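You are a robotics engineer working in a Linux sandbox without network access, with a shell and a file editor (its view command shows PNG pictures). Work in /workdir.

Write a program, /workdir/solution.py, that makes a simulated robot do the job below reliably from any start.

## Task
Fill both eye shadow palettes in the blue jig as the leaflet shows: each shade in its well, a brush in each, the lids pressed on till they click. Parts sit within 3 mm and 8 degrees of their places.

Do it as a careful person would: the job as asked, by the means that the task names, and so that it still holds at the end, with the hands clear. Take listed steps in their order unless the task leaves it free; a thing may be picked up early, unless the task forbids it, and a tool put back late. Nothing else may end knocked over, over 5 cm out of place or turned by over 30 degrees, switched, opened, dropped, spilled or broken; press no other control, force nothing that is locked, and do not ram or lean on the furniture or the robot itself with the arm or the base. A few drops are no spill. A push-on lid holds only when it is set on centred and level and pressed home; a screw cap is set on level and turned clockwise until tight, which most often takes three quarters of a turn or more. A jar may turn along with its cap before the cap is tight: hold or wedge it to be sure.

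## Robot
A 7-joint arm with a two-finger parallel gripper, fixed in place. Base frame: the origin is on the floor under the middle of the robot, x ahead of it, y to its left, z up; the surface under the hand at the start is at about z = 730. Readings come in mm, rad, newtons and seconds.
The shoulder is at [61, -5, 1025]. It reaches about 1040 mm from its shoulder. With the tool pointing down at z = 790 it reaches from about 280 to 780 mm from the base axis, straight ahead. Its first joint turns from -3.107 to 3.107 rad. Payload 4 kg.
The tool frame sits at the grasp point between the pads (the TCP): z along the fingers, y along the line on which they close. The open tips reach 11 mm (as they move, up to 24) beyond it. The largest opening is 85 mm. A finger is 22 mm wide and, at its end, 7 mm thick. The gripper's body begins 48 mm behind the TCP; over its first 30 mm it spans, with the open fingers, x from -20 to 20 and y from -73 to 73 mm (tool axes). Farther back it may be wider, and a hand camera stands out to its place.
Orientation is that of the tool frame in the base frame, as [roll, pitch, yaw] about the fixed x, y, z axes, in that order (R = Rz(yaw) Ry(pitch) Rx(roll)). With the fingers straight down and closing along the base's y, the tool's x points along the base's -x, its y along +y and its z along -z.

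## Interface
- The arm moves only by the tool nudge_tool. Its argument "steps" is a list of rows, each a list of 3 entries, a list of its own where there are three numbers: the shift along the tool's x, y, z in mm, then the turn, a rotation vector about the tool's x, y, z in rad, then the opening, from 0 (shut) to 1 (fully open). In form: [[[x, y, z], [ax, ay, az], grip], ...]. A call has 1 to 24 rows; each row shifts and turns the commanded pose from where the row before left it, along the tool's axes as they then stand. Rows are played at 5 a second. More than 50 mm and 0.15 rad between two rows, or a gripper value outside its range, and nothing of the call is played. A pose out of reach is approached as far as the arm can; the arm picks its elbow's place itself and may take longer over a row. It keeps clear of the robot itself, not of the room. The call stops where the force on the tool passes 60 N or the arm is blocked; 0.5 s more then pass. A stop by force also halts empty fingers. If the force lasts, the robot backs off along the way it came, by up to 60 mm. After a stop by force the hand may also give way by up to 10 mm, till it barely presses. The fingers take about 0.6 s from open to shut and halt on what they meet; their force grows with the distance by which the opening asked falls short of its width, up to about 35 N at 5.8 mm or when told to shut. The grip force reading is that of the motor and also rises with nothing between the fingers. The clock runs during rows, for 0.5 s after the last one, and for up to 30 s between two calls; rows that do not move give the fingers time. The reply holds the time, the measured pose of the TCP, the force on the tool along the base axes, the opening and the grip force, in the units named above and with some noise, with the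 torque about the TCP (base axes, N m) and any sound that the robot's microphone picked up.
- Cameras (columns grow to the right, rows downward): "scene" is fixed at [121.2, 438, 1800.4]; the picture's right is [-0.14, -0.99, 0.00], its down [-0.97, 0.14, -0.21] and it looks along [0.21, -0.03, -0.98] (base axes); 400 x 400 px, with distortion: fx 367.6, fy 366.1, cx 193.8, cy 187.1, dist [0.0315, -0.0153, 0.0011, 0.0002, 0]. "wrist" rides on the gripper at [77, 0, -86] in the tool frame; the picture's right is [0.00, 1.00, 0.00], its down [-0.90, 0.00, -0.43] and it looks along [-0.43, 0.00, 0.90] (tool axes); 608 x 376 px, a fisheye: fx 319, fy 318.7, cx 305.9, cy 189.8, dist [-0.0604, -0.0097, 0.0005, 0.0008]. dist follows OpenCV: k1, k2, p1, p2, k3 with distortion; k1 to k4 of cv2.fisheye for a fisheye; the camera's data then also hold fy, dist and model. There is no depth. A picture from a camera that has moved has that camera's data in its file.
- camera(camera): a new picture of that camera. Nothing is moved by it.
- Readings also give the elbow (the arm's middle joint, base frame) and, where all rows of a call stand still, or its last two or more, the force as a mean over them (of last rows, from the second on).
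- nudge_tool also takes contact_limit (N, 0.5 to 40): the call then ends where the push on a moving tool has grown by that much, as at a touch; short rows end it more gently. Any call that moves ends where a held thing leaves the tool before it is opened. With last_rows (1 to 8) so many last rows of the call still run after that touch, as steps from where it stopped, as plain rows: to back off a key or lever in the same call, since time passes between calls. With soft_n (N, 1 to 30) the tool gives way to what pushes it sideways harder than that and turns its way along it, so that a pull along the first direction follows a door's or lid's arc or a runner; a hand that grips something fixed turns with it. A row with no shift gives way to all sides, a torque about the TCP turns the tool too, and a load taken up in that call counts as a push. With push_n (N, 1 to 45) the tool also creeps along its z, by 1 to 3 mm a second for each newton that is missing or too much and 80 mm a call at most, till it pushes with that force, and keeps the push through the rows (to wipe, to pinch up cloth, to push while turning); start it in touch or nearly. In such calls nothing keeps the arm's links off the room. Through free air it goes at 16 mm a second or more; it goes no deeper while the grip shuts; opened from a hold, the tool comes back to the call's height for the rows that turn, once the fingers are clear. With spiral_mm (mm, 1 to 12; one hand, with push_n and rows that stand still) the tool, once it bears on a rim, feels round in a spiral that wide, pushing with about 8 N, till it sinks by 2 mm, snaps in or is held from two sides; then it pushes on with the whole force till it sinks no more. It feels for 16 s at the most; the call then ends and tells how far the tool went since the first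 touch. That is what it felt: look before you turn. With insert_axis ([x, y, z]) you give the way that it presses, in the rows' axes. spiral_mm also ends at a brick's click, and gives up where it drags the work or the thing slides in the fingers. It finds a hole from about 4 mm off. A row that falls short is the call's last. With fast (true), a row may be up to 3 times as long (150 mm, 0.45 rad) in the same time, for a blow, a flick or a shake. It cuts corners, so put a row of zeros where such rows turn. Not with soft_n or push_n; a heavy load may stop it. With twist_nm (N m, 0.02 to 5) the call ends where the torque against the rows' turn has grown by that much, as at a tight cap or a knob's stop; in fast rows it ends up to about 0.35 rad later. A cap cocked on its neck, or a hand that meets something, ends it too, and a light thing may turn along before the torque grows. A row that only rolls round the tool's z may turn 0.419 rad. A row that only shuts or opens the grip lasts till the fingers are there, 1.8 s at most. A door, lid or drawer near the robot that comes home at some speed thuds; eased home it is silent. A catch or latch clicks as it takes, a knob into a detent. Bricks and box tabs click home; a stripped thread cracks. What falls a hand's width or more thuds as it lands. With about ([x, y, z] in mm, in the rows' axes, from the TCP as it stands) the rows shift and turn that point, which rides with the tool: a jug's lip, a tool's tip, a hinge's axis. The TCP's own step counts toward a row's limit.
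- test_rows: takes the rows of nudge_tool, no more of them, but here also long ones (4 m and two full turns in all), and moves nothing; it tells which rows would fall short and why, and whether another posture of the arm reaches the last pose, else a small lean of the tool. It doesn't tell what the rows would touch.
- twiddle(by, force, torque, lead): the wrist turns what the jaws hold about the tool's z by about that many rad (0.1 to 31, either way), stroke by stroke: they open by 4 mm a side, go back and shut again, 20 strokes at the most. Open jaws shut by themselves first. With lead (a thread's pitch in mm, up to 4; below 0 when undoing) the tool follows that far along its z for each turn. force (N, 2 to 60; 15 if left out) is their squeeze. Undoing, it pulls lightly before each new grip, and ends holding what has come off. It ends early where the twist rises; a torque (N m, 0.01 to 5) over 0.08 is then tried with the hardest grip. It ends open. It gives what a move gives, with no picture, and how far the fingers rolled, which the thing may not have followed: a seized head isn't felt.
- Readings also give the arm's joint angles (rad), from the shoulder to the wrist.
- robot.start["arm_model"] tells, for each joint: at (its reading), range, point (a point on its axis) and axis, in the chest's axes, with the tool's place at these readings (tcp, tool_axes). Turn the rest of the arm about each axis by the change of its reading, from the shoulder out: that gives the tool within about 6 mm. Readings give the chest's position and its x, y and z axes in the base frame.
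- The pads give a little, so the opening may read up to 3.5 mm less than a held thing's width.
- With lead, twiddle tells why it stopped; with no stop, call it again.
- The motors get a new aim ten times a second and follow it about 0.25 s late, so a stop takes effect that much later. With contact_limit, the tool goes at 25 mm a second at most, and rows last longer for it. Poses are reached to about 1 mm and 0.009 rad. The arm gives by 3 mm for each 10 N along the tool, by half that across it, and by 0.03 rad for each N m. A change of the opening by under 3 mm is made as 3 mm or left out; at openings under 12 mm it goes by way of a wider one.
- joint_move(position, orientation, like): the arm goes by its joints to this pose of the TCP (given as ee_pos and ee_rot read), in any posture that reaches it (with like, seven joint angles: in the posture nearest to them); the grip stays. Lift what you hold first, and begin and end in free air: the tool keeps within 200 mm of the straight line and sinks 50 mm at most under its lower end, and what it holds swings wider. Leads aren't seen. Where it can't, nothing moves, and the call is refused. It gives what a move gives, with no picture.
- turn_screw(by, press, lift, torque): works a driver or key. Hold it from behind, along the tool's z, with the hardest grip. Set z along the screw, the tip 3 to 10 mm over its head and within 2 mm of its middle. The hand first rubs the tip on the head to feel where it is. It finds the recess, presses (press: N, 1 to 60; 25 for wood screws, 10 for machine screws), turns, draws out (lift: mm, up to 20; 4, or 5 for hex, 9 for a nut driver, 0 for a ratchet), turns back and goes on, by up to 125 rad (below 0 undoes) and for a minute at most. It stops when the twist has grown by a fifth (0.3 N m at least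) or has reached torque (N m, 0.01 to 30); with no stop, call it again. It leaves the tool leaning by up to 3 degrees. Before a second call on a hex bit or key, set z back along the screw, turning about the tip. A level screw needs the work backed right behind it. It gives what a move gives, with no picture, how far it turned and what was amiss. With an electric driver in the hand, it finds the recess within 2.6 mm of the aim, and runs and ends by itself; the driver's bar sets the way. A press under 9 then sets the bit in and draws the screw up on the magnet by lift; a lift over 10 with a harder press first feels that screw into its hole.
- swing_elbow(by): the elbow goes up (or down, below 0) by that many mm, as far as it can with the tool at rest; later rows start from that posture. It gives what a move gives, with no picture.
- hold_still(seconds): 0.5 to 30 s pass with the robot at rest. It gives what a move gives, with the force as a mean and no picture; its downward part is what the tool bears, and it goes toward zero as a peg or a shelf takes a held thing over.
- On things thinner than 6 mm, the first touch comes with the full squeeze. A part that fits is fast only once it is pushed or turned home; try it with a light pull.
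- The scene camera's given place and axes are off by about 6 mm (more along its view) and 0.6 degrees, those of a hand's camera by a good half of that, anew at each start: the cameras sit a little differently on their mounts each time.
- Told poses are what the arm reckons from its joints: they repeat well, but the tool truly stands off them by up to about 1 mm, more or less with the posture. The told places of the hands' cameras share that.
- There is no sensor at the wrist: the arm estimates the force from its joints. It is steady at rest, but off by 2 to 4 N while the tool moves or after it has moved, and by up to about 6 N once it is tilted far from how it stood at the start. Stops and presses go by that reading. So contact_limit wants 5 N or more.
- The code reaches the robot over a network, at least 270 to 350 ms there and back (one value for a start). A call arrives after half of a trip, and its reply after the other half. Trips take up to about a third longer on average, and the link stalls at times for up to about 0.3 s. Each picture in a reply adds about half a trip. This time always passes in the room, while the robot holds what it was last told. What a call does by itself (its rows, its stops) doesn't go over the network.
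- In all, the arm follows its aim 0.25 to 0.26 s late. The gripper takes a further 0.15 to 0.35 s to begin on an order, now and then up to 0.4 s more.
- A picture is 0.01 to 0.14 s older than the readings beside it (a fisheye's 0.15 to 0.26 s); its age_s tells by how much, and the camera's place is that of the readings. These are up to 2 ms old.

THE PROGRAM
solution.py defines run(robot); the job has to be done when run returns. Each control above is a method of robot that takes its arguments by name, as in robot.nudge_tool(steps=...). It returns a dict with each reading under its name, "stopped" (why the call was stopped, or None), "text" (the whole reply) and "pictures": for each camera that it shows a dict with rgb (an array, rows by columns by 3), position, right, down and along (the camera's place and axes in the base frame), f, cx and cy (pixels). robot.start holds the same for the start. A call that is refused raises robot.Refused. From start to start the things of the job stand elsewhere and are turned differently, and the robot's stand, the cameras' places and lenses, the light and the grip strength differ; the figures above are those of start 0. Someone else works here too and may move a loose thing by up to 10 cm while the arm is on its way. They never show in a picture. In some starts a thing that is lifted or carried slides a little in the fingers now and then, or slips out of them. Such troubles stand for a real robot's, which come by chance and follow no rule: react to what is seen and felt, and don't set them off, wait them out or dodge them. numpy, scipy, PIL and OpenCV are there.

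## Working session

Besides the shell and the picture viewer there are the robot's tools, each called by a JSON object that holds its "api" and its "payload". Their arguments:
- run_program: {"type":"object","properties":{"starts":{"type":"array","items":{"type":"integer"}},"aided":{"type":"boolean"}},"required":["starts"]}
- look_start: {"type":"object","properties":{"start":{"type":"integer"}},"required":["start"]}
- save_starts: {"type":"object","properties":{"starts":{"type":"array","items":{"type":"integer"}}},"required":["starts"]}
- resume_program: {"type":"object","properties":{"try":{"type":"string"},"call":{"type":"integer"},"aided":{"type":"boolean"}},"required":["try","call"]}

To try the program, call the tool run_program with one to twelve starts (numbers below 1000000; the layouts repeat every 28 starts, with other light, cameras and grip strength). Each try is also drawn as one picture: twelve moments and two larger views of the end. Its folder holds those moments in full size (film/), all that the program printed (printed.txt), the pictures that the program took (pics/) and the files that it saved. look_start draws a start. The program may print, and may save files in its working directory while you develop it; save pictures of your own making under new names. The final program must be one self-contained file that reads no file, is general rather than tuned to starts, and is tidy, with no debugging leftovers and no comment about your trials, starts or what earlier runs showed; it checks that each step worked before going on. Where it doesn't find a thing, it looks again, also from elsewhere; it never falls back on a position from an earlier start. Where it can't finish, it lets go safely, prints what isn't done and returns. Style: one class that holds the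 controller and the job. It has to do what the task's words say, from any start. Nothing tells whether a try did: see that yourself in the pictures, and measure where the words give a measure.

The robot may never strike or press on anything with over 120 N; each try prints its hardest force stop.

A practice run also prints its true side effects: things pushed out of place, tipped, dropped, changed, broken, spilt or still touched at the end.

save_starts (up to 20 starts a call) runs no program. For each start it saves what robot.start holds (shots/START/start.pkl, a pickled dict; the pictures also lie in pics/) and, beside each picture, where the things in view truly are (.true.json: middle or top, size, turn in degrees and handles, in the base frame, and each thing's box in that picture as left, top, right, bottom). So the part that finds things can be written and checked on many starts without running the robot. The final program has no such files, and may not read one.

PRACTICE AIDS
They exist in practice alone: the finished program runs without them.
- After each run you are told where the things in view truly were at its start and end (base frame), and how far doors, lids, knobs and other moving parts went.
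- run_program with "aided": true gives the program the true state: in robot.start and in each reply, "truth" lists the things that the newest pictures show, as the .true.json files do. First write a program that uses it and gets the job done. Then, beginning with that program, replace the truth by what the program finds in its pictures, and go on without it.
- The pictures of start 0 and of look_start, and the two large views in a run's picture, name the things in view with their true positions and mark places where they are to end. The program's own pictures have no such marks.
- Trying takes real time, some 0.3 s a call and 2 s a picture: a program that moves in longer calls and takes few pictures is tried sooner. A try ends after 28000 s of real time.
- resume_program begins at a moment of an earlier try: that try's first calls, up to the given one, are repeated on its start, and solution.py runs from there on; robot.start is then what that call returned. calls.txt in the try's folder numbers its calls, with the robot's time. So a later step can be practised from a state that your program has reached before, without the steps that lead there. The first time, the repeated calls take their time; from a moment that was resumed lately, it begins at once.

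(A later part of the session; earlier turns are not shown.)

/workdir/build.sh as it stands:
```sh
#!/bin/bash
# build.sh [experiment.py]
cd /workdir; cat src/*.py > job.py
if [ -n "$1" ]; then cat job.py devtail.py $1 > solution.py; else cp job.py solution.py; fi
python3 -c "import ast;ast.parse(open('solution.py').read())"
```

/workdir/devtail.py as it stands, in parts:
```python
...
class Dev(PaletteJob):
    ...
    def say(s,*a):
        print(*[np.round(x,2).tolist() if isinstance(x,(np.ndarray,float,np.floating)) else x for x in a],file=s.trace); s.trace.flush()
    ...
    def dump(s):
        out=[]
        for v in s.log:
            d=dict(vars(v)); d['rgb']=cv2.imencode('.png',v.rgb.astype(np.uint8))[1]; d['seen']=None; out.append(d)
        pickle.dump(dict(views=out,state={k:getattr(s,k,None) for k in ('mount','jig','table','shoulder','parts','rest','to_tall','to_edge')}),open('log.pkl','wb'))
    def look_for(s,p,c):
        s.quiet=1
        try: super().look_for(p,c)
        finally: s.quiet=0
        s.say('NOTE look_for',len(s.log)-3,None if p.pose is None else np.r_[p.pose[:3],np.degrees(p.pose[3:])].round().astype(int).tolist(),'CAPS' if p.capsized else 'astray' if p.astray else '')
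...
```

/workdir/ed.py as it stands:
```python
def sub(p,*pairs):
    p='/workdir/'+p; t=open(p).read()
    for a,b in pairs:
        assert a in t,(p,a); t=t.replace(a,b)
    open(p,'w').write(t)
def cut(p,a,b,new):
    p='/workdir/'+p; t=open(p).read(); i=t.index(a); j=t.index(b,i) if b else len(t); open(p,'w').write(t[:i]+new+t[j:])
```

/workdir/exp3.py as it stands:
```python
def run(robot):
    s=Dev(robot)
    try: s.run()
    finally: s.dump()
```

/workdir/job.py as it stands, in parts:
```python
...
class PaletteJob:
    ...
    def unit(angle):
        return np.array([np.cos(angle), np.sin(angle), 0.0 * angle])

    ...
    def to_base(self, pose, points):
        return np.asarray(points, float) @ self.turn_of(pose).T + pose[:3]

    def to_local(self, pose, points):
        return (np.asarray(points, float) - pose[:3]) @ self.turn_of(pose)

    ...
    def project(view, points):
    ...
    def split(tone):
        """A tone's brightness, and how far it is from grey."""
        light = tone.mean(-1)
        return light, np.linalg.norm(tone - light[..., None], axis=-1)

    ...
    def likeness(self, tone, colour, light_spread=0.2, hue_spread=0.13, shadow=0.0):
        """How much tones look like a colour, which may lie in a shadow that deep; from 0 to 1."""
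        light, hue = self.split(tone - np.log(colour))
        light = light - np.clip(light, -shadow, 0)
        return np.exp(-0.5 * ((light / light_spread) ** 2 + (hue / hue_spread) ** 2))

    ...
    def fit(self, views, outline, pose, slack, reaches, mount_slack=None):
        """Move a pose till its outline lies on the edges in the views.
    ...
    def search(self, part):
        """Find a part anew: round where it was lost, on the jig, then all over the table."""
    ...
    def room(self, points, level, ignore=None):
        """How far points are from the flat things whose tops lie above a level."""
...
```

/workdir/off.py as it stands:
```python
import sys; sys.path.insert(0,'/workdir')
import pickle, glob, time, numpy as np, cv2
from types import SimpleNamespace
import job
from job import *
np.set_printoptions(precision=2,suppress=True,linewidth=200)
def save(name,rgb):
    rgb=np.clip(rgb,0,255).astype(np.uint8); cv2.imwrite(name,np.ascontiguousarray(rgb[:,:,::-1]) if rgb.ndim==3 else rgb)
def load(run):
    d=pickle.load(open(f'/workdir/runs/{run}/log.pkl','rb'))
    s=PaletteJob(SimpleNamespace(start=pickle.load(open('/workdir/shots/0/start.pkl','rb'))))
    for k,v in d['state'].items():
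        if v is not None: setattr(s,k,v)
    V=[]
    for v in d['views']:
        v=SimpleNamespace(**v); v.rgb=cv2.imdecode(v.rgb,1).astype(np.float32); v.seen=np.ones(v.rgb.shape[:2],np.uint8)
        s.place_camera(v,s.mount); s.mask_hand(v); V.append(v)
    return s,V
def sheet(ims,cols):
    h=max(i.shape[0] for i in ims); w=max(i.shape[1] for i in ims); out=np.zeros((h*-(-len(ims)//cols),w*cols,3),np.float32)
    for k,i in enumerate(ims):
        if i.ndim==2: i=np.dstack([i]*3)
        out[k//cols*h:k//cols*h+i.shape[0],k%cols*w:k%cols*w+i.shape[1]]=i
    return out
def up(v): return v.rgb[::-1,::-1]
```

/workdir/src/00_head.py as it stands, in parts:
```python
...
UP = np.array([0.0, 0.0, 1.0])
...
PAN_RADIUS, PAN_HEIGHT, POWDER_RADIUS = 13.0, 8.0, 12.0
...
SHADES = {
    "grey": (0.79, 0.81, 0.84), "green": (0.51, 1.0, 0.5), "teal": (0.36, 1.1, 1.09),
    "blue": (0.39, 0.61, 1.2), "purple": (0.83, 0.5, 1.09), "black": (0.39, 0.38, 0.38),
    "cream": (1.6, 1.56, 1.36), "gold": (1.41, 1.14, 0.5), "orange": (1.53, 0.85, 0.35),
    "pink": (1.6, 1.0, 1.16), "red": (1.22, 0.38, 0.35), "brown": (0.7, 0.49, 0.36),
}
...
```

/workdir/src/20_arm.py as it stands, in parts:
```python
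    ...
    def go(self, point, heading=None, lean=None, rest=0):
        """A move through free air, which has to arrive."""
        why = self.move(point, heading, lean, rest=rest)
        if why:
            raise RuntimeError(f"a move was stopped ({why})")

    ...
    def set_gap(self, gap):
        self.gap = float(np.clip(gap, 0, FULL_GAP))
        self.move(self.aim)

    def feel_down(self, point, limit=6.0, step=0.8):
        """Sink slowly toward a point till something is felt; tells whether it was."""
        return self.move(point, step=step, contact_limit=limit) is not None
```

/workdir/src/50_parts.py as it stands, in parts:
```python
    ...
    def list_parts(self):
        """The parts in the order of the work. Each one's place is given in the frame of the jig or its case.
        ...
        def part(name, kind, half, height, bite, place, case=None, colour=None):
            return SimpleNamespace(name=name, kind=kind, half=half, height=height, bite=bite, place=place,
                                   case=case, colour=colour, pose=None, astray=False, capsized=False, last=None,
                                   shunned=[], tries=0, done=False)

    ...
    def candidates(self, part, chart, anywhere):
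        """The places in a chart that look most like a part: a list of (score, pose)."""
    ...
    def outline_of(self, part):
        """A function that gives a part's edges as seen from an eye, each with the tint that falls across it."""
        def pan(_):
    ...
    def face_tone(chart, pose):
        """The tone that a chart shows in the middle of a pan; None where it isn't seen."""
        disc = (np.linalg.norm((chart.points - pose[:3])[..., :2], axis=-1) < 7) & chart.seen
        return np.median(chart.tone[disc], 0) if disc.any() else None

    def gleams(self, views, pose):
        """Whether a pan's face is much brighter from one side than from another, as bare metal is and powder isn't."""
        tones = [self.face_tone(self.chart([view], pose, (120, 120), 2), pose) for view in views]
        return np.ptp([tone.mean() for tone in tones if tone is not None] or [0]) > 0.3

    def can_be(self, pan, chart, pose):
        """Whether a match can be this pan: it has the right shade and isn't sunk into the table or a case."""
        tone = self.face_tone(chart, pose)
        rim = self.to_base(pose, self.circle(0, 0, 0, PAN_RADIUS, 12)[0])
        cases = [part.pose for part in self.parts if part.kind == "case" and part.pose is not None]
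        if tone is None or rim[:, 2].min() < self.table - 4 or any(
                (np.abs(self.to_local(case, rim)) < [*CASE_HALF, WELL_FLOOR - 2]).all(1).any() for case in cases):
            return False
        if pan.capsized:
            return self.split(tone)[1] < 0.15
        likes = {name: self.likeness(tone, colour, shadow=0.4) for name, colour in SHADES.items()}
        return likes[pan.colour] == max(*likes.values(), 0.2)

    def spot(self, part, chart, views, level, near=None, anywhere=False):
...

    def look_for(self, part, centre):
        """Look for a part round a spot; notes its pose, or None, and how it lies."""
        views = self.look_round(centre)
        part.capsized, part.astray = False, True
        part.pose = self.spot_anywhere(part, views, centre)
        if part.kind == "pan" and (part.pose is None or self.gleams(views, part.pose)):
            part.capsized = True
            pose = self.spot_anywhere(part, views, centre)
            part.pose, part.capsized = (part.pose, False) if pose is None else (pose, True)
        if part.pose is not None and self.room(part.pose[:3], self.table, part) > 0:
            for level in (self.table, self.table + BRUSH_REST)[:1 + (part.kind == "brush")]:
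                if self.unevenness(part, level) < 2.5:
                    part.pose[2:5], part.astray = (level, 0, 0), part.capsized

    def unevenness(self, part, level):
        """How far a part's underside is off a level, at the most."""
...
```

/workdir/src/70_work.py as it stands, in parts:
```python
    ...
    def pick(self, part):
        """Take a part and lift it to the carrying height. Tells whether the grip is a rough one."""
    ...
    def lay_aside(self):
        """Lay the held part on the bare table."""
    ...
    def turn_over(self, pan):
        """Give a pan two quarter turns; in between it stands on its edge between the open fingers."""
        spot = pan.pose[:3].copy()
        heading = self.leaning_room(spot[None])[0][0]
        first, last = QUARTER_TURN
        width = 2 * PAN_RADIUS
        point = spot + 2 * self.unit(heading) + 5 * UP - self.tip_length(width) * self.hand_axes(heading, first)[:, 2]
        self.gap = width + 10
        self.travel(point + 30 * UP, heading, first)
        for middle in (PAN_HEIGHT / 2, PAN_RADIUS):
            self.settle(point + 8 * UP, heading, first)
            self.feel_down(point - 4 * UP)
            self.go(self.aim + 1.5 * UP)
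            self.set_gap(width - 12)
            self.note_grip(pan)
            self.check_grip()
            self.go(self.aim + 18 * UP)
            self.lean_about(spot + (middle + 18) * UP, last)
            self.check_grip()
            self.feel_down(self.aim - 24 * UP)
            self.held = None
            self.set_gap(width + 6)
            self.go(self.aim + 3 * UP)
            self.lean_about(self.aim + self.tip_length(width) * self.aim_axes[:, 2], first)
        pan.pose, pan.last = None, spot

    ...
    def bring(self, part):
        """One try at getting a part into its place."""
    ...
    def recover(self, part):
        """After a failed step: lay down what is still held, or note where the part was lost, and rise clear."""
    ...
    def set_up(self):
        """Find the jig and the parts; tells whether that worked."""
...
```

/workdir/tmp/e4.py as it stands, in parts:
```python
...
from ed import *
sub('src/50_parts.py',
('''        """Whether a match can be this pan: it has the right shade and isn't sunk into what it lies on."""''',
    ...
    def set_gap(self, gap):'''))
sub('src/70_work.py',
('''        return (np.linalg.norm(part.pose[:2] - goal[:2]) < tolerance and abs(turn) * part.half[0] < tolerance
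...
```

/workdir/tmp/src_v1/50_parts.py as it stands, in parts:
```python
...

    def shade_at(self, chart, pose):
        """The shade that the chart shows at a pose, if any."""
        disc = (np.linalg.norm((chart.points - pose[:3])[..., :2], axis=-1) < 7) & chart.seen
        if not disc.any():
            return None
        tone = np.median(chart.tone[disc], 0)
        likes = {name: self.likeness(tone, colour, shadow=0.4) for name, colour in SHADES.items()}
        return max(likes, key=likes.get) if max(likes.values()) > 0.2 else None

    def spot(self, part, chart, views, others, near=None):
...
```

```bash
cd /workdir && sed -n '/BRING flip/,$p' runs/017_start40/trace.txt | cut -c1-230
```

```text
BRING flip grey pan
  grip [636.83, 307.14, 757.83] -44.9 0.0 38.0 False
  mv 83.2 [636.83, 307.14, 783.83] h -44.9 l 0.0 err [-0.73, -0.94, 0.17] [-0.28, 0.17] F [-0.7, -0.6, 0.6] o 44.4 0.1 q [0.59, 1.07, 0.26, 0.96, -0.25, 1.14, 2.0]  
LOOK 12 approach<pick<run
  fit [12] pan [573.47, 203.04, 730.6] [0.0, 0.0, -44.9] moved [-1.31, -5.0, 0.0] share 0.47
  fit [12] pan [629.27, 314.96, 730.6] [0.0, 0.0, -44.9] moved [0.94, -0.65, 0.0] share 0.42
  fit [12] pan [633.13, 282.57, 730.6] [0.0, 0.0, -44.9] moved [-2.33, -0.53, 0.0] share 0.3
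  fit [12] pan [669.06, 266.19, 730.6] [0.0, 0.0, -44.9] moved [2.47, -2.83, 0.0] share 0.51
  fit [12] pan [528.15, 227.31, 730.6] [0.0, 0.0, -44.9] moved [-1.33, -6.11, 0.0] share 0.38
  fit [12] pan [651.8, 312.02, 730.6] [0.0, 0.0, -44.9] moved [0.84, -0.81, 0.0] share 0.29
  fit [12] pan [636.53, 307.11, 730.6] [0.0, 0.0, -44.9] moved [-0.3, -0.03, 0.0] share 1.0
  grip [636.53, 307.11, 757.83] -44.9 0.0 38.0 False
  mv 87.0 [636.53, 307.11, 768.83] h -44.9 l 0.0 err [-0.73, -1.21, 0.37] [-0.28, 0.17] F [-0.1, 0.2, 0.6] o 38.4 0.0 q [0.59, 1.09, 0.26, 0.97, -0.25, 1.11, 2.0]  
  mv 89.1 [636.53, 307.11, 757.83] h -44.9 l 0.0 err [0.27, 0.79, -0.03] [-0.28, 0.17] F [-1.2, 0.7, 1.5] o 38.4 0.1 q [0.59, 1.11, 0.25, 0.96, -0.25, 1.1, 2.0]  
  mv 90.5 [636.53, 307.11, 757.83] h -44.9 l 0.0 err [0.37, 0.59, 0.07] [-0.28, -0.29] F [-0.8, 0.9, 0.5] o 25.7 39.8 q [0.58, 1.11, 0.25, 0.96, -0.26, 1.1, 2.0]  
  mv 91.6 [636.53, 307.11, 785.83] h -44.9 l 0.0 err [0.67, 0.39, -0.33] [-0.28, -0.29] F [0.3, 0.6, -0.9] o 25.7 39.8 q [0.59, 1.08, 0.28, 0.94, -0.27, 1.16, 2.01]  
  mv 93.0 [625.92, 315.88, 785.9] h -45.18 l -0.01 err [0.48, -0.18, -0.1] [0.0, 0.0] F [-2.4, 1.1, 0.2] o 25.7 39.1 q [0.61, 1.06, 0.28, 0.98, -0.27, 1.14, 1.99]  
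  mv 94.2 [625.92, 315.88, 777.9] h -45.18 l -0.01 err [0.18, 1.02, -0.3] [0.0, 0.0] F [0.1, 0.1, -0.5] o 25.7 39.3 q [0.61, 1.07, 0.27, 0.98, -0.27, 1.12, 1.99]  
  mv 99.0 [625.92, 315.88, 749.9] h -45.18 l -0.01 err [-0.12, 0.82, 8.0] [0.0, 0.0] F [-2.4, -0.7, 2.3] o 25.7 40.3 q [0.61, 1.1, 0.26, 0.99, -0.27, 1.09, 1.99] stopped in row 19: the force on the tool changed by as much as was a
  mv 100.5 [625.8, 316.7, 757.9] h -45.18 l -0.01 err [0.0, 0.0, -0.1] [0.0, 0.0] F [-2.4, -0.8, 1.8] o 33.6 0.0 q [0.61, 1.1, 0.26, 0.99, -0.27, 1.09, 1.99]  
  mv 101.6 [625.8, 316.7, 785.9] h -45.18 l -0.01 err [0.1, -0.2, 0.2] [0.0, 0.0] F [0.3, 0.1, 0.6] o 33.6 0.0 q [0.61, 1.06, 0.26, 0.98, -0.26, 1.13, 1.98]  
  mv 103.8 [625.04, 322.82, 787.18] h -82.09 l 0.4 err [0.06, -1.32, -0.18] [-0.19, 0.11] F [-0.9, 0.3, 0.6] o 36.5 0.1 q [0.81, 1.28, 0.56, 0.59, -0.18, 1.51, 1.15]  
  mv 105.5 [625.04, 322.82, 765.18] h -82.09 l 0.4 err [0.36, -0.42, -0.48] [0.1, 0.0] F [-0.5, -1.1, 0.9] o 36.5 0.0 q [0.81, 1.31, 0.55, 0.6, -0.18, 1.47, 1.14]  
  mv 107.1 [625.04, 322.82, 765.18] h -82.09 l 0.4 err [-0.24, 0.38, -0.18] [0.1, 0.0] F [0.0, -2.0, 0.6] o 36.5 0.0 q [0.81, 1.31, 0.55, 0.6, -0.18, 1.47, 1.14]  
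  mv 108.8 [625.04, 322.82, 765.18] h -82.09 l 0.4 err [-0.24, -0.02, 0.02] [-0.41, 0.0] F [0.6, 0.0, 0.3] o 36.5 0.0 q [0.81, 1.31, 0.55, 0.59, -0.18, 1.48, 1.14]  
  mv 113.2 [625.04, 322.82, 753.18] h -82.09 l 0.4 err [-0.04, -0.22, 2.02] [0.08, 0.0] F [0.4, 1.7, 3.2] o 36.5 0.4 q [0.81, 1.32, 0.55, 0.6, -0.18, 1.46, 1.14] stopped in row 16: the force on the tool changed by as much as was a
  mv 114.2 [625.0, 322.6, 756.7] h -82.09 l 0.4 err [0.1, -0.1, -0.5] [0.08, 0.0] F [-0.2, 1.5, 2.0] o 36.5 0.1 q [0.81, 1.32, 0.55, 0.61, -0.18, 1.46, 1.14]  
  mv 115.8 [625.0, 322.6, 756.7] h -82.09 l 0.4 err [0.2, -0.1, -0.4] [0.08, 0.0] F [0.0, 1.7, 2.2] o 25.7 39.6 q [0.81, 1.32, 0.55, 0.61, -0.18, 1.46, 1.14]  
  mv 117.0 [625.0, 322.6, 774.7] h -82.09 l 0.4 err [-0.2, -0.2, 0.0] [0.08, 0.0] F [0.4, -0.2, 0.8] o 25.7 39.4 q [0.81, 1.29, 0.55, 0.6, -0.17, 1.49, 1.15]  
  mv 118.6 [626.22, 313.82, 775.67] h -82.09 l 0.01 err [0.18, 0.08, 0.13] [0.29, -0.03] F [-0.9, 0.3, 1.1] o 25.7 39.3 q [0.65, 1.08, 0.36, 0.98, -0.34, 1.14, 1.38]  
  mv 120.1 [627.4, 305.33, 773.22] h -82.09 l -0.37 err [0.0, 1.07, 0.68] [0.13, -0.23] F [-1.5, 1.0, 0.1] o 25.7 39.5 q [0.37, 1.02, 0.12, 1.17, -0.59, 0.98, 1.74]  
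  mv 121.7 [628.36, 298.38, 767.72] h -82.09 l -0.76 err [-0.36, 1.72, 0.08] [0.29, -0.14] F [-3.5, 0.1, -1.7] o 25.7 39.7 q [0.07, 1.13, -0.15, 1.21, -0.79, 0.98, 2.09]  
  mv 123.3 [628.97, 294.01, 759.97] h -82.09 l -1.15 err [0.23, -0.11, 0.03] [0.26, -0.23] F [-1.7, 0.5, 0.4] o 25.7 39.7 q [-0.13, 1.36, -0.34, 1.11, -0.9, 1.15, 2.32]  
  mv 127.9 [628.97, 294.01, 735.97] h -82.09 l -1.15 err [0.03, 0.49, 13.53] [0.26, -0.23] F [-2.5, -0.9, 3.1] o 25.7 39.7 q [-0.12, 1.38, -0.32, 1.1, -0.91, 1.16, 2.34] stopped in row 18: the force on the tool changed by as much 
  mv 129.3 [629.0, 294.5, 749.5] h -82.09 l -1.15 err [-0.2, 0.1, -0.1] [0.08, -0.23] F [-2.5, -2.2, 1.6] o 32.4 0.0 q [-0.13, 1.38, -0.32, 1.11, -0.92, 1.15, 2.34]  
  mv 130.5 [629.0, 294.5, 752.5] h -82.09 l -1.15 err [0.2, -0.5, -0.4] [-0.02, -0.23] F [-2.4, -1.7, 0.1] o 32.4 0.1 q [-0.13, 1.37, -0.33, 1.11, -0.92, 1.15, 2.34]  
  mv 132.2 [628.28, 299.65, 759.87] h -82.09 l -0.76 err [-0.18, -0.25, 0.43] [0.27, -0.2] F [-1.1, -1.0, -1.2] o 32.4 0.1 q [0.07, 1.14, -0.16, 1.21, -0.79, 0.97, 2.1]  
  mv 133.9 [627.24, 307.18, 764.73] h -82.09 l -0.38 err [0.26, 0.02, 0.47] [-0.05, -0.29] F [-0.9, 0.4, -1.2] o 32.4 0.0 q [0.36, 1.04, 0.09, 1.17, -0.57, 0.95, 1.73]  
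  mv 135.5 [626.02, 315.97, 766.36] h -82.09 l 0.01 err [-0.12, -0.27, -0.16] [0.18, -0.09] F [0.6, -0.1, 1.1] o 32.4 0.2 q [0.66, 1.09, 0.37, 0.99, -0.35, 1.12, 1.39]  
  mv 137.0 [624.8, 324.72, 764.51] h -82.09 l 0.4 err [0.6, -0.72, 0.69] [0.04, -0.23] F [-0.1, 1.1, 0.7] o 32.4 0.0 q [0.81, 1.31, 0.53, 0.59, -0.16, 1.48, 1.13]  
  mv 138.7 [625.04, 322.82, 765.18] h -82.09 l 0.4 err [0.46, -0.12, 0.12] [0.02, -0.34] F [-0.2, 1.7, -0.7] o 32.4 0.0 q [0.8, 1.3, 0.53, 0.6, -0.16, 1.47, 1.14]  
  mv 140.4 [625.04, 322.82, 765.18] h -82.09 l 0.4 err [-0.54, 0.18, -0.38] [0.13, -0.34] F [0.9, 0.4, -0.2] o 32.4 0.0 q [0.81, 1.3, 0.53, 0.61, -0.16, 1.47, 1.14]  
  mv 142.1 [625.04, 322.82, 765.18] h -82.09 l 0.4 err [0.26, -0.62, 0.22] [-0.02, 0.34] F [-0.5, 1.8, -0.1] o 32.4 0.1 q [0.8, 1.31, 0.53, 0.58, -0.15, 1.49, 1.13]  
  mv 146.1 [625.04, 322.82, 753.18] h -82.09 l 0.4 err [-0.14, -0.12, 2.32] [0.09, 0.17] F [-2.1, 1.4, 4.7] o 32.9 1.1 q [0.81, 1.32, 0.53, 0.6, -0.16, 1.46, 1.13]  
  mv 147.2 [625.04, 322.82, 754.68] h -82.09 l 0.4 err [-0.14, -0.12, 0.82] [0.09, 0.17] F [-1.9, 1.6, 3.9] o 32.4 0.3 q [0.81, 1.32, 0.53, 0.6, -0.16, 1.46, 1.13]  
  mv 148.7 [625.04, 322.82, 754.68] h -82.09 l 0.4 err [-0.44, 0.38, 1.32] [0.09, 0.17] F [-2.5, 0.1, 5.0] o 25.7 39.5 q [0.81, 1.32, 0.53, 0.6, -0.16, 1.46, 1.13]  
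  mv 149.9 [625.04, 322.82, 772.68] h -82.09 l 0.4 err [-0.24, -0.72, -1.08] [0.02, 0.17] F [-0.8, 0.7, -0.5] o 25.7 40.0 q [0.81, 1.3, 0.53, 0.6, -0.15, 1.48, 1.14]  
  mv 151.4 [625.69, 318.15, 774.55] h -82.09 l 0.01 err [-0.29, 0.65, 0.35] [0.18, 0.09] F [-2.1, 1.5, -0.7] o 25.7 39.9 q [0.66, 1.09, 0.37, 0.97, -0.35, 1.14, 1.38]  
  mv 153.0 [626.39, 313.13, 774.5] h -82.09 l -0.37 err [-0.29, -0.63, -0.0] [-0.03, -0.11] F [-0.2, 0.3, 1.1] o 25.7 40.1 q [0.38, 1.02, 0.1, 1.17, -0.57, 0.96, 1.71]  
  mv 155.3 [627.03, 308.49, 772.54] h -82.09 l -0.76 err [0.07, 0.01, 0.06] [0.2, -0.03] F [-2.8, 0.4, 0.4] o 25.7 39.6 q [0.09, 1.12, -0.14, 1.22, -0.8, 0.97, 2.08]  
  mv 156.9 [627.53, 304.94, 768.95] h -82.09 l -1.15 err [-0.13, 0.66, 0.05] [-0.12, 0.29] F [-3.3, -0.8, 1.6] o 25.7 39.9 q [-0.12, 1.33, -0.34, 1.14, -0.92, 1.12, 2.32]  
  mv 165.6 [627.53, 304.94, 744.95] h -82.09 l -1.15 err [0.57, -0.44, 4.65] [-0.02, 0.17] F [-1.8, -0.6, 1.8] o 25.7 40.1 q [-0.12, 1.38, -0.34, 1.12, -0.91, 1.12, 2.33] stopped in row 6: the force on the tool changed by as much 
  mv 167.1 [628.1, 304.5, 749.6] h -82.09 l -1.15 err [0.0, 0.0, 0.0] [-0.02, 0.17] F [-2.0, -0.5, 0.8] o 31.9 0.1 q [-0.12, 1.38, -0.34, 1.12, -0.91, 1.12, 2.33]  
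  mv 168.2 [628.1, 304.5, 752.6] h -82.09 l -1.15 err [-0.2, 0.1, -0.2] [-0.02, 0.17] F [-2.7, -0.4, -0.6] o 31.9 0.0 q [-0.12, 1.37, -0.34, 1.12, -0.91, 1.12, 2.33]  
  mv 169.8 [627.38, 309.65, 759.97] h -82.09 l -0.76 err [-0.38, 0.05, 0.53] [-0.16, 0.2] F [-1.7, -1.3, -0.1] o 31.9 0.0 q [0.08, 1.14, -0.17, 1.22, -0.78, 0.95, 2.08]  
  mv 171.4 [626.34, 317.18, 764.83] h -82.09 l -0.38 err [-0.24, 0.22, 0.17] [0.03, -0.11] F [-2.4, 0.2, -0.2] o 31.9 0.0 q [0.38, 1.04, 0.08, 1.17, -0.56, 0.94, 1.71]  
  mv 173.2 [625.12, 325.97, 766.46] h -82.09 l 0.01 err [-0.32, 0.23, 0.14] [-0.22, 0.09] F [-1.3, -0.9, 1.0] o 31.9 0.1 q [0.67, 1.1, 0.36, 0.96, -0.35, 1.13, 1.36]  
  mv 174.7 [623.9, 334.72, 764.61] h -82.09 l 0.4 err [-0.0, 0.08, -0.21] [0.04, 0.17] F [-0.9, 1.0, 0.8] o 31.9 0.1 q [0.81, 1.33, 0.53, 0.54, -0.15, 1.51, 1.11]  
  mv 176.0 [623.9, 334.72, 840.6] h -82.09 l 0.4 err [-1.4, 0.38, 0.4] [0.13, 0.0] F [0.2, -0.1, -0.1] o 31.9 0.0 q [0.8, 1.24, 0.52, 0.47, -0.13, 1.65, 1.14]  
  mv 178.4 [626.02, 315.76, 840.6] h -36.25 l 0.0 err [-0.42, 0.64, 0.2] [-0.34, 0.11] F [-0.3, 1.0, 0.2] o 85.2 0.1 q [0.59, 0.99, 0.21, 0.93, -0.18, 1.23, 2.09]  
LOOK 13 look_round<look_for<look_for
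  mv 184.6 [626.02, 315.76, 840.6] h -150.84 l 0.0 err [-1.02, 0.04, -0.0] [-0.16, 0.17] F [-1.3, 0.7, -0.4] o 85.2 0.1 q [0.74, 1.03, 0.62, 0.94, -0.54, 1.31, 0.27]  
LOOK 14 look_round<look_for<look_for
  mv 190.7 [626.02, 315.76, 840.6] h -265.44 l 0.0 err [-0.72, 0.84, -0.0] [-0.16, -0.0] F [-0.9, 0.6, 0.6] o 85.2 0.0 q [0.84, 1.11, 0.96, 0.95, -0.84, 1.41, -1.6]  
LOOK 15 look_round<look_for<look_for
NOTE look_for 13 [626, 319, 731, 0, 0, -45] CAPS
NOTE true [625.0, 318.0, 734.0] 180
BRING grey pan
  grip [625.61, 318.75, 755.83] -44.9 0.0 38.0 True
  mv 201.7 [608.41, 276.84, 840.6] h -265.44 l 0.0 err [-0.61, 0.06, -0.2] [0.01, -0.17] F [-0.5, -0.2, -1.1] o 44.4 0.0 q [0.88, 1.06, 0.99, 1.14, -0.84, 1.34, -1.48]  
  mv 209.5 [625.61, 318.75, 781.83] h -44.9 l 0.0 err [0.19, -0.05, -1.53] [0.0, 0.17] F [-1.1, 1.2, -0.9] o 44.4 0.0 q [0.58, 1.06, 0.18, 0.98, -0.17, 1.12, 1.94]  
  mv 211.2 [625.61, 318.75, 779.83] h -44.9 l 0.0 err [-0.31, -0.15, -1.13] [-0.11, 0.11] F [-0.5, 1.6, -0.1] o 38.4 0.0 q [0.58, 1.06, 0.18, 0.98, -0.17, 1.11, 1.94]  
  mv 216.1 [625.61, 318.75, 755.83] h -44.9 l 0.0 err [-1.11, -0.05, -1.33] [-0.11, 0.11] F [-0.9, 0.6, 1.9] o 38.4 0.0 q [0.58, 1.09, 0.17, 0.99, -0.17, 1.07, 1.94]  
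  mv 217.7 [625.61, 318.75, 755.83] h -44.9 l 0.0 err [-1.01, -0.05, -1.03] [-0.11, 0.11] F [-0.8, 0.7, 1.7] o 25.7 40.2 q [0.58, 1.09, 0.17, 0.99, -0.17, 1.07, 1.94]  
  mv 218.8 [625.61, 318.75, 783.83] h -44.9 l 0.0 err [-0.71, 0.15, -1.13] [-0.11, 0.11] F [-0.5, 0.6, 0.5] o 25.7 39.8 q [0.58, 1.06, 0.17, 0.98, -0.16, 1.12, 1.93]  
  mv 220.0 [625.54, 316.25, 782.8] h -45.01 l 0.0 err [-0.94, -0.05, -0.5] [-0.0, 0.0] F [-0.7, 1.0, -0.5] o 25.7 39.9 q [0.58, 1.05, 0.17, 0.99, -0.16, 1.11, 1.93]  
  mv 221.1 [625.54, 316.25, 774.8] h -45.01 l 0.0 err [-0.64, -0.15, -0.9] [-0.0, 0.0] F [-1.0, 0.1, 1.0] o 25.7 39.6 q [0.58, 1.07, 0.17, 0.99, -0.16, 1.1, 1.93]  
  mv 225.9 [625.54, 316.25, 746.8] h -45.01 l 0.0 err [-0.44, 0.15, 7.9] [-0.0, 0.0] F [-2.1, -0.1, 2.4] o 25.7 40.1 q [0.57, 1.09, 0.16, 1.0, -0.16, 1.06, 1.93] stopped in row 20: the force on the tool changed by as much as was a
  mv 227.4 [625.1, 316.4, 754.7] h -45.01 l 0.0 err [0.0, 0.0, -0.1] [-0.0, 0.0] F [-2.1, 0.0, 2.0] o 33.6 0.1 q [0.57, 1.09, 0.16, 1.0, -0.16, 1.06, 1.93]  
  mv 228.5 [625.1, 316.4, 782.7] h -45.01 l 0.0 err [-0.1, -0.1, 0.6] [-0.0, 0.0] F [-1.4, -0.8, 0.1] o 33.6 0.1 q [0.57, 1.05, 0.16, 0.98, -0.15, 1.11, 1.93]  
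  mv 230.6 [625.04, 322.82, 787.18] h -82.09 l 0.4 err [0.46, -0.12, 0.12] [0.2, 0.0] F [0.0, -0.6, 1.4] o 36.5 0.1 q [0.79, 1.27, 0.46, 0.59, -0.08, 1.5, 1.12]  
  mv 232.4 [625.04, 322.82, 765.18] h -82.09 l 0.4 err [-0.14, 0.28, -0.18] [0.31, -0.11] F [-0.4, -0.6, -1.3] o 36.5 0.1 q [0.79, 1.29, 0.45, 0.6, -0.08, 1.46, 1.12]  
  mv 234.1 [625.04, 322.82, 765.18] h -82.09 l 0.4 err [-0.04, 0.28, 0.02] [-0.19, -0.11] F [-0.2, 0.5, 0.4] o 36.5 0.0 q [0.79, 1.3, 0.45, 0.6, -0.09, 1.47, 1.11]  
  mv 235.7 [625.04, 322.82, 765.18] h -82.09 l 0.4 err [0.76, -0.42, -0.08] [-0.19, -0.11] F [-0.6, 0.2, 0.9] o 36.5 0.1 q [0.79, 1.3, 0.45, 0.6, -0.09, 1.47, 1.11]  
  mv 239.6 [625.04, 322.82, 753.18] h -82.09 l 0.4 err [0.76, -0.22, 2.12] [-0.07, 0.06] F [-0.8, -1.9, 5.2] o 36.5 0.1 q [0.78, 1.32, 0.45, 0.58, -0.08, 1.47, 1.1]  
  mv 240.8 [625.04, 322.82, 754.68] h -82.09 l 0.4 err [0.36, -0.12, 0.72] [-0.14, 0.06] F [-0.1, -1.2, 1.6] o 36.5 0.1 q [0.78, 1.32, 0.45, 0.58, -0.08, 1.48, 1.1]  
  mv 242.2 [625.04, 322.82, 754.68] h -82.09 l 0.4 err [0.26, 0.08, 1.52] [0.14, 0.46] F [-0.5, -0.9, 3.7] o 25.7 39.8 q [0.79, 1.32, 0.45, 0.58, -0.08, 1.47, 1.11]  
  mv 243.5 [625.04, 322.82, 772.68] h -82.09 l 0.4 err [0.06, -0.52, 0.12] [0.21, 0.34] F [-1.9, 0.8, 0.3] o 24.7 0.1 q [0.79, 1.29, 0.45, 0.58, -0.07, 1.5, 1.11]  
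  mv 244.5 [626.16, 314.78, 773.88] h -81.94 l 0.38 err [-0.96, 7.32, -0.68] [0.0, 0.0] F [1.5, -0.1, 0.0] o 14.4 0.1 q [0.78, 1.27, 0.44, 0.63, -0.09, 1.46, 1.13] stopped in row 1: the held thing left the tool; the commanded pose
FAIL a move was stopped (stopped in row 1: the held thing left the tool; the commanded pose is now the measured one)
```

```bash
cd /workdir && cat > tmp/e5.py <<'E'
import sys; sys.path.insert(0,'/workdir')
from ed import *
sub('src/70_work.py',('''            self.feel_down(point - 4 * UP)
            self.go(self.aim + 1.5 * UP)
            self.set_gap(width - 12)''','''            self.feel_down(point)
            self.set_gap(width - 12)'''),("2 * self.unit(heading) + 5 * UP","2 * self.unit(heading) + 4.5 * UP"))
E
python3 tmp/e5.py && cat > exp6.py <<'E'
class Edge(Dev):
    once=False
    def settle(s,*a):
        if s.once:
            s.count+=1
            if s.count==2: raise RuntimeError('on edge')
        super().settle(*a)
def run(robot):
    s=Edge(robot)
    def truth(p):
        T=[t for v in s.log[-3:] for t in v.truth if t['name'].startswith(p.colour+' eye')]
        if T: s.say('NOTE true',T[0]['centre'],T[0]['tilt'])
    try:
        s.set_up()
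        P={p.name:p for p in s.parts}
        for n in ('grey pan','cream pan','black pan','red pan','brown pan','teal pan'):
          try:
            p=P[n]; s.cur=n; s.say('BRING flip',n)
            s.pick(p); p.capsized=True; s.lay_aside()
            if n in('red pan','brown pan','teal pan'):
                s.once=True; s.count=0
                try: s.turn_over(p)
                except RuntimeError as e: s.say('NOTE',e)
                s.once=False; s.look_for(p,p.pose.copy()); truth(p); p.pose=np.r_[s.log[-1].tcp[:2],s.table,0,0,0]
                continue
            s.turn_over(p)
            s.search(p); truth(p)
            if p.capsized:
                s.bring(p); s.search(p); truth(p)
          except RuntimeError as e: s.recover(p)
    finally: s.dump()
E
./build.sh exp6.py
```

```text
(no output)
```

{"api": "run_program", "payload": {"starts": [40,3], "aided": true}}

```text
start 40: the program ran to its end; ended at 1031 s after 509 calls; force stops 0; side effects: none; picture: runs/018_start40/film.png
truly, at the start (base frame, mm): white palette case middle [191.0, 382.0, 735.0], turned 152.0 degrees; cream eye shadow middle [668.0, 380.0, 734.0], turned 79.0 degrees; gold eye shadow middle [559.0, -38.0, 734.0], turned -146.0 degrees; orange eye shadow middle [773.0, 52.0, 734.0], turned 46.0 degrees; pink eye shadow middle [707.0, 130.0, 734.0], turned 21.0 degrees; red eye shadow middle [551.0, 256.0, 734.0], turned -139.0 degrees; brown eye shadow middle [580.0, 186.0, 734.0], turned -115.0 degrees; double-ended brush middle [322.0, 222.0, 743.0], turned -38.0 degrees; black palette case middle [199.0, 531.0, 735.0], turned -45.0 degrees; grey eye shadow middle [637.0, 307.0, 734.0], turned -90.0 degrees; green eye shadow middle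 [579.0, 45.0, 734.0], turned 68.0 degrees; teal eye shadow middle [522.0, 216.0, 734.0], turned 172.0 degrees; blue eye shadow middle [676.0, 16.0, 734.0], turned -53.0 degrees; purple eye shadow middle [682.0, 256.0, 734.0], turned 121.0 degrees; black eye shadow middle [391.0, 151.0, 734.0], turned -108.0 degrees; double-ended brush middle [347.0, 254.0, 743.0], turned -38.0 degrees
truly, at the end (base frame, mm): white palette case middle [191.0, 382.0, 735.0], turned 152.0 degrees; cream eye shadow middle [617.0, 241.0, 734.0], turned -18.0 degrees; gold eye shadow middle [559.0, -38.0, 734.0], turned -146.0 degrees; orange eye shadow middle [773.0, 52.0, 734.0], turned 46.0 degrees; pink eye shadow middle [707.0, 130.0, 734.0], turned 21.0 degrees; red eye shadow middle [519.0, 146.0, 743.0], turned -175.0 degrees; brown eye shadow middle [613.0, 186.0, 743.0], turned 21.0 degrees; double-ended brush middle [322.0, 222.0, 743.0], turned -38.0 degrees; black palette case middle [199.0, 531.0, 735.0], turned -45.0 degrees; green eye shadow middle [579.0, 45.0, 734.0], turned 68.0 degrees; teal eye shadow middle [531.0, 220.0, 743.0], turned -176.0 degrees; blue eye shadow middle [676.0, 16.0, 734.0], turned -53.0 degrees; purple eye shadow middle [682.0, 256.0, 734.0], turned 121.0 degrees; black eye shadow middle [424.0, 158.0, 734.0], turned -97.0 degrees; double-ended brush middle [347.0, 254.0, 743.0], turned -38.0 degrees; clear palette lid middle [271.0, 570.0, 736.0], turned -47.0 degrees

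start 3: the program ran to its end; ended at 1011 s after 526 calls; force stops 0; side effects: none; picture: runs/018_start3/film.png
truly, at the start (base frame, mm): white palette case middle [117.0, 365.0, 735.0], turned 133.0 degrees; cream eye shadow middle [461.0, 471.0, 734.0], turned 122.0 degrees; gold eye shadow middle [666.0, 96.0, 734.0], turned 171.0 degrees; orange eye shadow middle [773.0, 220.0, 734.0], turned 90.0 degrees; pink eye shadow middle [374.0, 80.0, 734.0], turned 29.0 degrees; red eye shadow middle [728.0, 42.0, 734.0], turned 174.0 degrees; brown eye shadow middle [541.0, 170.0, 734.0], turned 162.0 degrees; double-ended brush middle [258.0, 233.0, 743.0], turned -63.0 degrees; black palette case middle [152.0, 448.0, 735.0], turned -43.0 degrees; grey eye shadow middle [636.0, 294.0, 734.0], turned 169.0 degrees; green eye shadow middle [586.0, 224.0, 734.0], turned -46.0 degrees; teal eye shadow middle [561.0, -2.0, 734.0], turned 158.0 degrees; blue eye shadow middle [567.0, 278.0, 734.0], turned -148.0 degrees; purple eye shadow middle [560.0, 365.0, 734.0], turned 141.0 degrees; black eye shadow middle [678.0, 164.0, 734.0], turned -57.0 degrees; double-ended brush middle [294.0, 251.0, 743.0], turned -63.0 degrees
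truly, at the end (base frame, mm): white palette case middle [117.0, 365.0, 735.0], turned 133.0 degrees; cream eye shadow middle [345.0, 525.0, 734.0], turned 13.0 degrees; gold eye shadow middle [666.0, 96.0, 734.0], turned 171.0 degrees; orange eye shadow middle [773.0, 220.0, 734.0], turned 90.0 degrees; pink eye shadow middle [374.0, 80.0, 734.0], turned 29.0 degrees; red eye shadow middle [599.0, 57.0, 743.0], turned -170.0 degrees; brown eye shadow middle [536.0, 164.0, 743.0], turned -157.0 degrees; double-ended brush middle [258.0, 233.0, 743.0], turned -63.0 degrees; black palette case middle [152.0, 448.0, 735.0], turned -43.0 degrees; grey eye shadow middle [653.0, 238.0, 734.0], turned 163.0 degrees; green eye shadow middle [586.0, 224.0, 734.0], turned -46.0 degrees; teal eye shadow middle [549.0, 3.0, 743.0], turned 167.0 degrees; blue eye shadow middle [567.0, 278.0, 734.0], turned -148.0 degrees; purple eye shadow middle [560.0, 365.0, 734.0], turned 141.0 degrees; black eye shadow middle [687.0, 163.0, 734.0], turned -53.0 degrees; double-ended brush middle [294.0, 251.0, 743.0], turned -63.0 degrees
```

```bash
cd /workdir && for r in runs/018_*; do echo $r; grep "NOTE\|FAIL\|BRING\|SURVEY" $r/trace.txt | cut -c1-130; done
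```

```text
runs/018_start3
SURVEY missing []
BRING flip grey pan
NOTE look_for 13 [645, 248, 730, 0, 0, -45] CAPS
NOTE true [644.0, 248.0, 734.0] 180
BRING grey pan
NOTE look_for 16 [654, 237, 730, 0, 0, -45] 
NOTE true [653.0, 238.0, 734.0] 0
BRING flip cream pan
NOTE look_for 20 [352, 520, 730, 0, 0, -45] CAPS
NOTE true [351.0, 521.0, 734.0] 180
BRING cream pan
NOTE look_for 23 [346, 525, 730, 0, 0, -45] 
NOTE true [345.0, 525.0, 734.0] 0
BRING flip black pan
NOTE look_for 27 [682, 167, 730, 0, 0, -45] CAPS
NOTE true [682.0, 167.0, 734.0] 180
BRING black pan
NOTE look_for 30 [687, 163, 730, 0, 0, -45] 
NOTE true [687.0, 163.0, 734.0] 0
BRING flip red pan
NOTE on edge
NOTE look_for 34 None astray
NOTE true [599.0, 57.0, 743.0] 90
BRING flip brown pan
NOTE on edge
NOTE look_for 38 None astray
NOTE true [536.0, 164.0, 743.0] 90
BRING flip teal pan
NOTE on edge
NOTE look_for 42 None astray
NOTE true [549.0, 3.0, 743.0] 90
runs/018_start40
SURVEY missing []
BRING flip grey pan
NOTE look_for 13 [627, 318, 731, 0, 0, -45] CAPS
NOTE true [627.0, 317.0, 734.0] 180
BRING grey pan
NOTE look_for 16 [626, 317, 731, 0, 0, -45] 
NOTE true [626.0, 317.0, 734.0] 0
BRING flip cream pan
NOTE look_for 20 [617, 242, 731, 0, 0, -45] CAPS
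NOTE true [616.0, 242.0, 734.0] 180
BRING cream pan
NOTE look_for 23 [617, 241, 731, 0, 0, -45] 
NOTE true [617.0, 241.0, 734.0] 0
BRING flip black pan
NOTE look_for 27 [425, 158, 731, 0, 0, -45] CAPS
NOTE true [425.0, 157.0, 734.0] 180
BRING black pan
NOTE look_for 30 [425, 159, 731, 0, 0, -45] 
NOTE true [424.0, 158.0, 734.0] 0
BRING flip red pan
NOTE on edge
NOTE look_for 34 [344, 166, 760, 72, -5, -45] CAPS
NOTE true [519.0, 146.0, 743.0] 90
BRING flip brown pan
NOTE on edge
NOTE look_for 38 None astray
NOTE true [593.0, 178.0, 743.0] 90
BRING flip teal pan
NOTE on edge
NOTE look_for 42 [342, 228, 748, 59, -22, -45] CAPS
NOTE true [531.0, 220.0, 743.0] 90
```

```bash
cd /workdir && cat > tmp/t23.py <<'E'
import sys; sys.path.insert(0,'/workdir')
from off import *
ims=[]
for run in sys.argv[1:]:
    s,V=load(run)
    for i in (34,38,42):
        vs=V[i:i+3]; p=[p for p in s.parts if p.name==vs[0].part][0]
        T=[t for v in vs for t in v.truth if t['name'].startswith(p.colour+' eye')][0]; c=np.array(T['centre'])
        for v in vs:
            px=s.project(v,c).astype(int); im=cv2.getRectSubPix(v.rgb,(60,60),tuple(map(float,px))); ims.append(cv2.resize(im,None,fx=3,fy=3,interpolation=cv2.INTER_CUBIC))
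save('tmp/a.png',sheet(ims,6))
E
python3 tmp/t23.py 018_start3 018_start40
```

```text
(no output)
```

View /workdir/tmp/a.png

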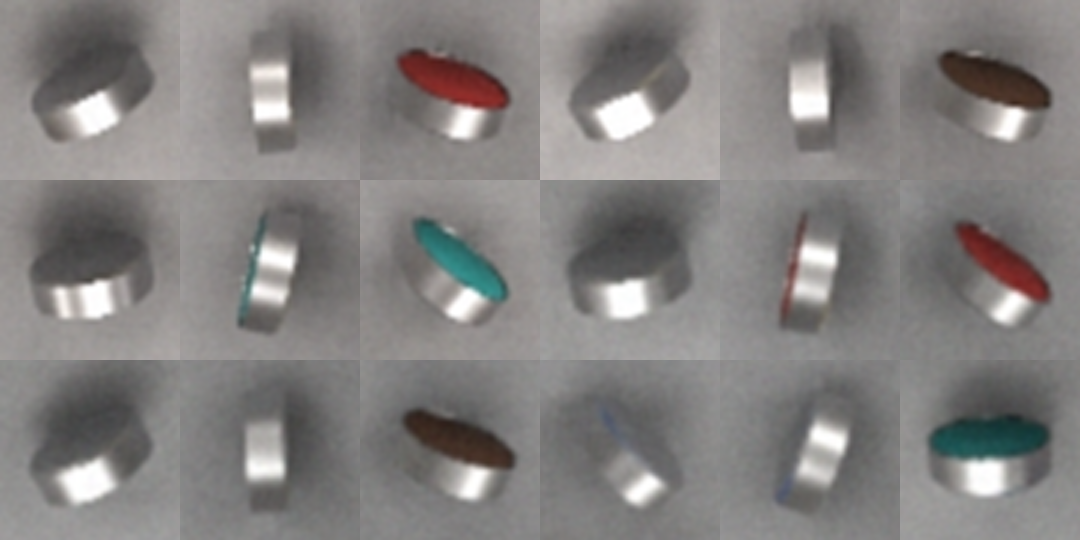

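```bash
cd /workdir && cat > tmp/e6.py <<'E'
import sys; sys.path.insert(0,'/workdir')
from ed import *
sub('src/50_parts.py',
("            return self.split(tone)[1] < 0.15\n","            return self.split(tone)[1] < 0.15 and np.hypot(*pose[3:5]) < 0.75\n"),
('''    def look_for(self, part, centre):
        """Look for a part round a spot; notes its pose, or None, and how it lies."""''','''    def spot_standing(self, pan, views):
        """The pose of a pan that stands on its edge on the table, from the view that shows its face best, or None."""
        best, best_share = None, 0.8
        for view in views:
            chart = self.chart([view], np.r_[view.tcp[:2], self.table + PAN_RADIUS - PAN_HEIGHT], (220, 220), 2)
            for _, guess in self.candidates(pan, chart, True)[:3]:
                toward = np.arctan2(*(view.origin - guess[:3])[1::-1])
                for yaw in toward + np.linspace(-1.2, 1.2, 7):
                    start = np.r_[guess[:3] - PAN_HEIGHT * self.unit(yaw), 0, np.pi / 2, yaw]
                    pose, share = self.fit([view], self.outline_of(pan), start, [5, 5, 0, 0, 0, 0.3], (6, 4, 2, 2))
                    face = self.to_base(pose, PAN_HEIGHT * UP)
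                    if (share > best_share and self.to_local(pose, view.origin)[2] > 40
                            and self.room(face, self.table, pan) > 2 and self.shade_at(chart, face) == pan.colour):
                        best, best_share = pose, share
        return best

    def look_for(self, part, centre):
        """Look for a part round a spot; notes its pose, or None, and how it lies. Returns the views."""'''),
('''                    part.pose[2:5], part.astray = (level, 0, 0), part.capsized
''','''                    part.pose[2:5], part.astray = (level, 0, 0), part.capsized
        return views
'''),
('''        likes = {name: self.likeness(tone, colour, shadow=0.4) for name, colour in SHADES.items()}
        return likes[pan.colour] == max(*likes.values(), 0.2)
''','''        return self.shade_at(chart, pose) == pan.colour
'''),
('''    def gleams(self''','''    def shade_at(self, chart, pose):
        """The shade that a chart shows at a pose, if any."""
        tone = self.face_tone(chart, pose)
        if tone is None:
            return None
        likes = {name: self.likeness(tone, colour, shadow=0.4) for name, colour in SHADES.items()}
        return max(likes, key=likes.get) if max(likes.values()) > 0.2 else None

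    def gleams(self'''),
)
E
python3 tmp/e6.py && ./build.sh exp3.py && cat > tmp/t24.py <<'E'
import sys; sys.path.insert(0,'/workdir')
from off import *
run=sys.argv[1]; s,V=load(run); s.parts=s.list_parts()
for i in map(int,sys.argv[2:]):
    vs=[v for v in V if i<=v.index<i+3]
    for p in s.parts: p.pose=vs[0].poses[p.name]
    p=[p for p in s.parts if p.name==vs[0].part][0]
    T=[t for v in vs for t in v.truth if t['name'].startswith(p.colour+' eye')][0]; c=np.array(T['centre'])
    t0=time.time(); q=s.spot_standing(p,vs)
    print(run,i,p.name,T['tilt'],None if q is None else ((s.to_base(q,[0,0,4])-c).round(1),round(np.degrees(q[5]))),'%.0fs'%(time.time()-t0))
E
python3 tmp/t24.py 018_start3 13 16 20 23 27 30 34 38 42 & python3 tmp/t24.py 018_start40 13 16 20 23 27 30 34 38 42; wait; grep "l -1.15.*stopped" runs/018_start3/trace.txt | tail -3 | cut -c1-70;  grep "l -1.15.*stopped" runs/018_start40/trace.txt | tail -3 | cut -c1-70
```

```text
018_start3 13 grey pan 180 None 1s
018_start3 16 grey pan 0 None 1s
018_start3 20 cream pan 180 None 0s
018_start3 23 cream pan 0 None 0s
018_start3 27 black pan 180 None 0s
018_start3 30 black pan 0 None 0s
018_start3 34 red pan 90 None 0s
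018_start3 38 brown pan 90 (array([ 0.4, -1.3,  0.3]), 114) 0s
018_start3 42 teal pan 90 None 0s
018_start40 13 grey pan 180 None 1s
018_start40 16 grey pan 0 None 1s
018_start40 20 cream pan 180 None 0s
018_start40 23 cream pan 0 None 1s
018_start40 27 black pan 180 None 1s
018_start40 30 black pan 0 None 1s
018_start40 34 red pan 90 None 0s
018_start40 38 brown pan 90 (array([0.5, 0. , 0.5]), 112) 0s
018_start40 42 teal pan 90 None 0s
  mv 831.8 [597.97, 78.27, 735.9] h -259.97 l -1.15 err [-0.27, 0.33, 
  mv 906.1 [529.47, 182.85, 735.9] h -247.15 l -1.15 err [0.33, 0.55, 
  mv 986.0 [553.66, 24.95, 735.9] h -282.71 l -1.15 err [0.64, -0.65, 
  mv 846.8 [519.25, 168.02, 736.08] h -265.54 l -1.15 err [0.45, 0.28,
  mv 925.0 [586.64, 198.63, 736.08] h -247.51 l -1.15 err [-0.64, 0.27
  mv 1004.2 [532.63, 198.58, 736.08] h -86.17 l -1.15 err [0.77, 0.12,
```

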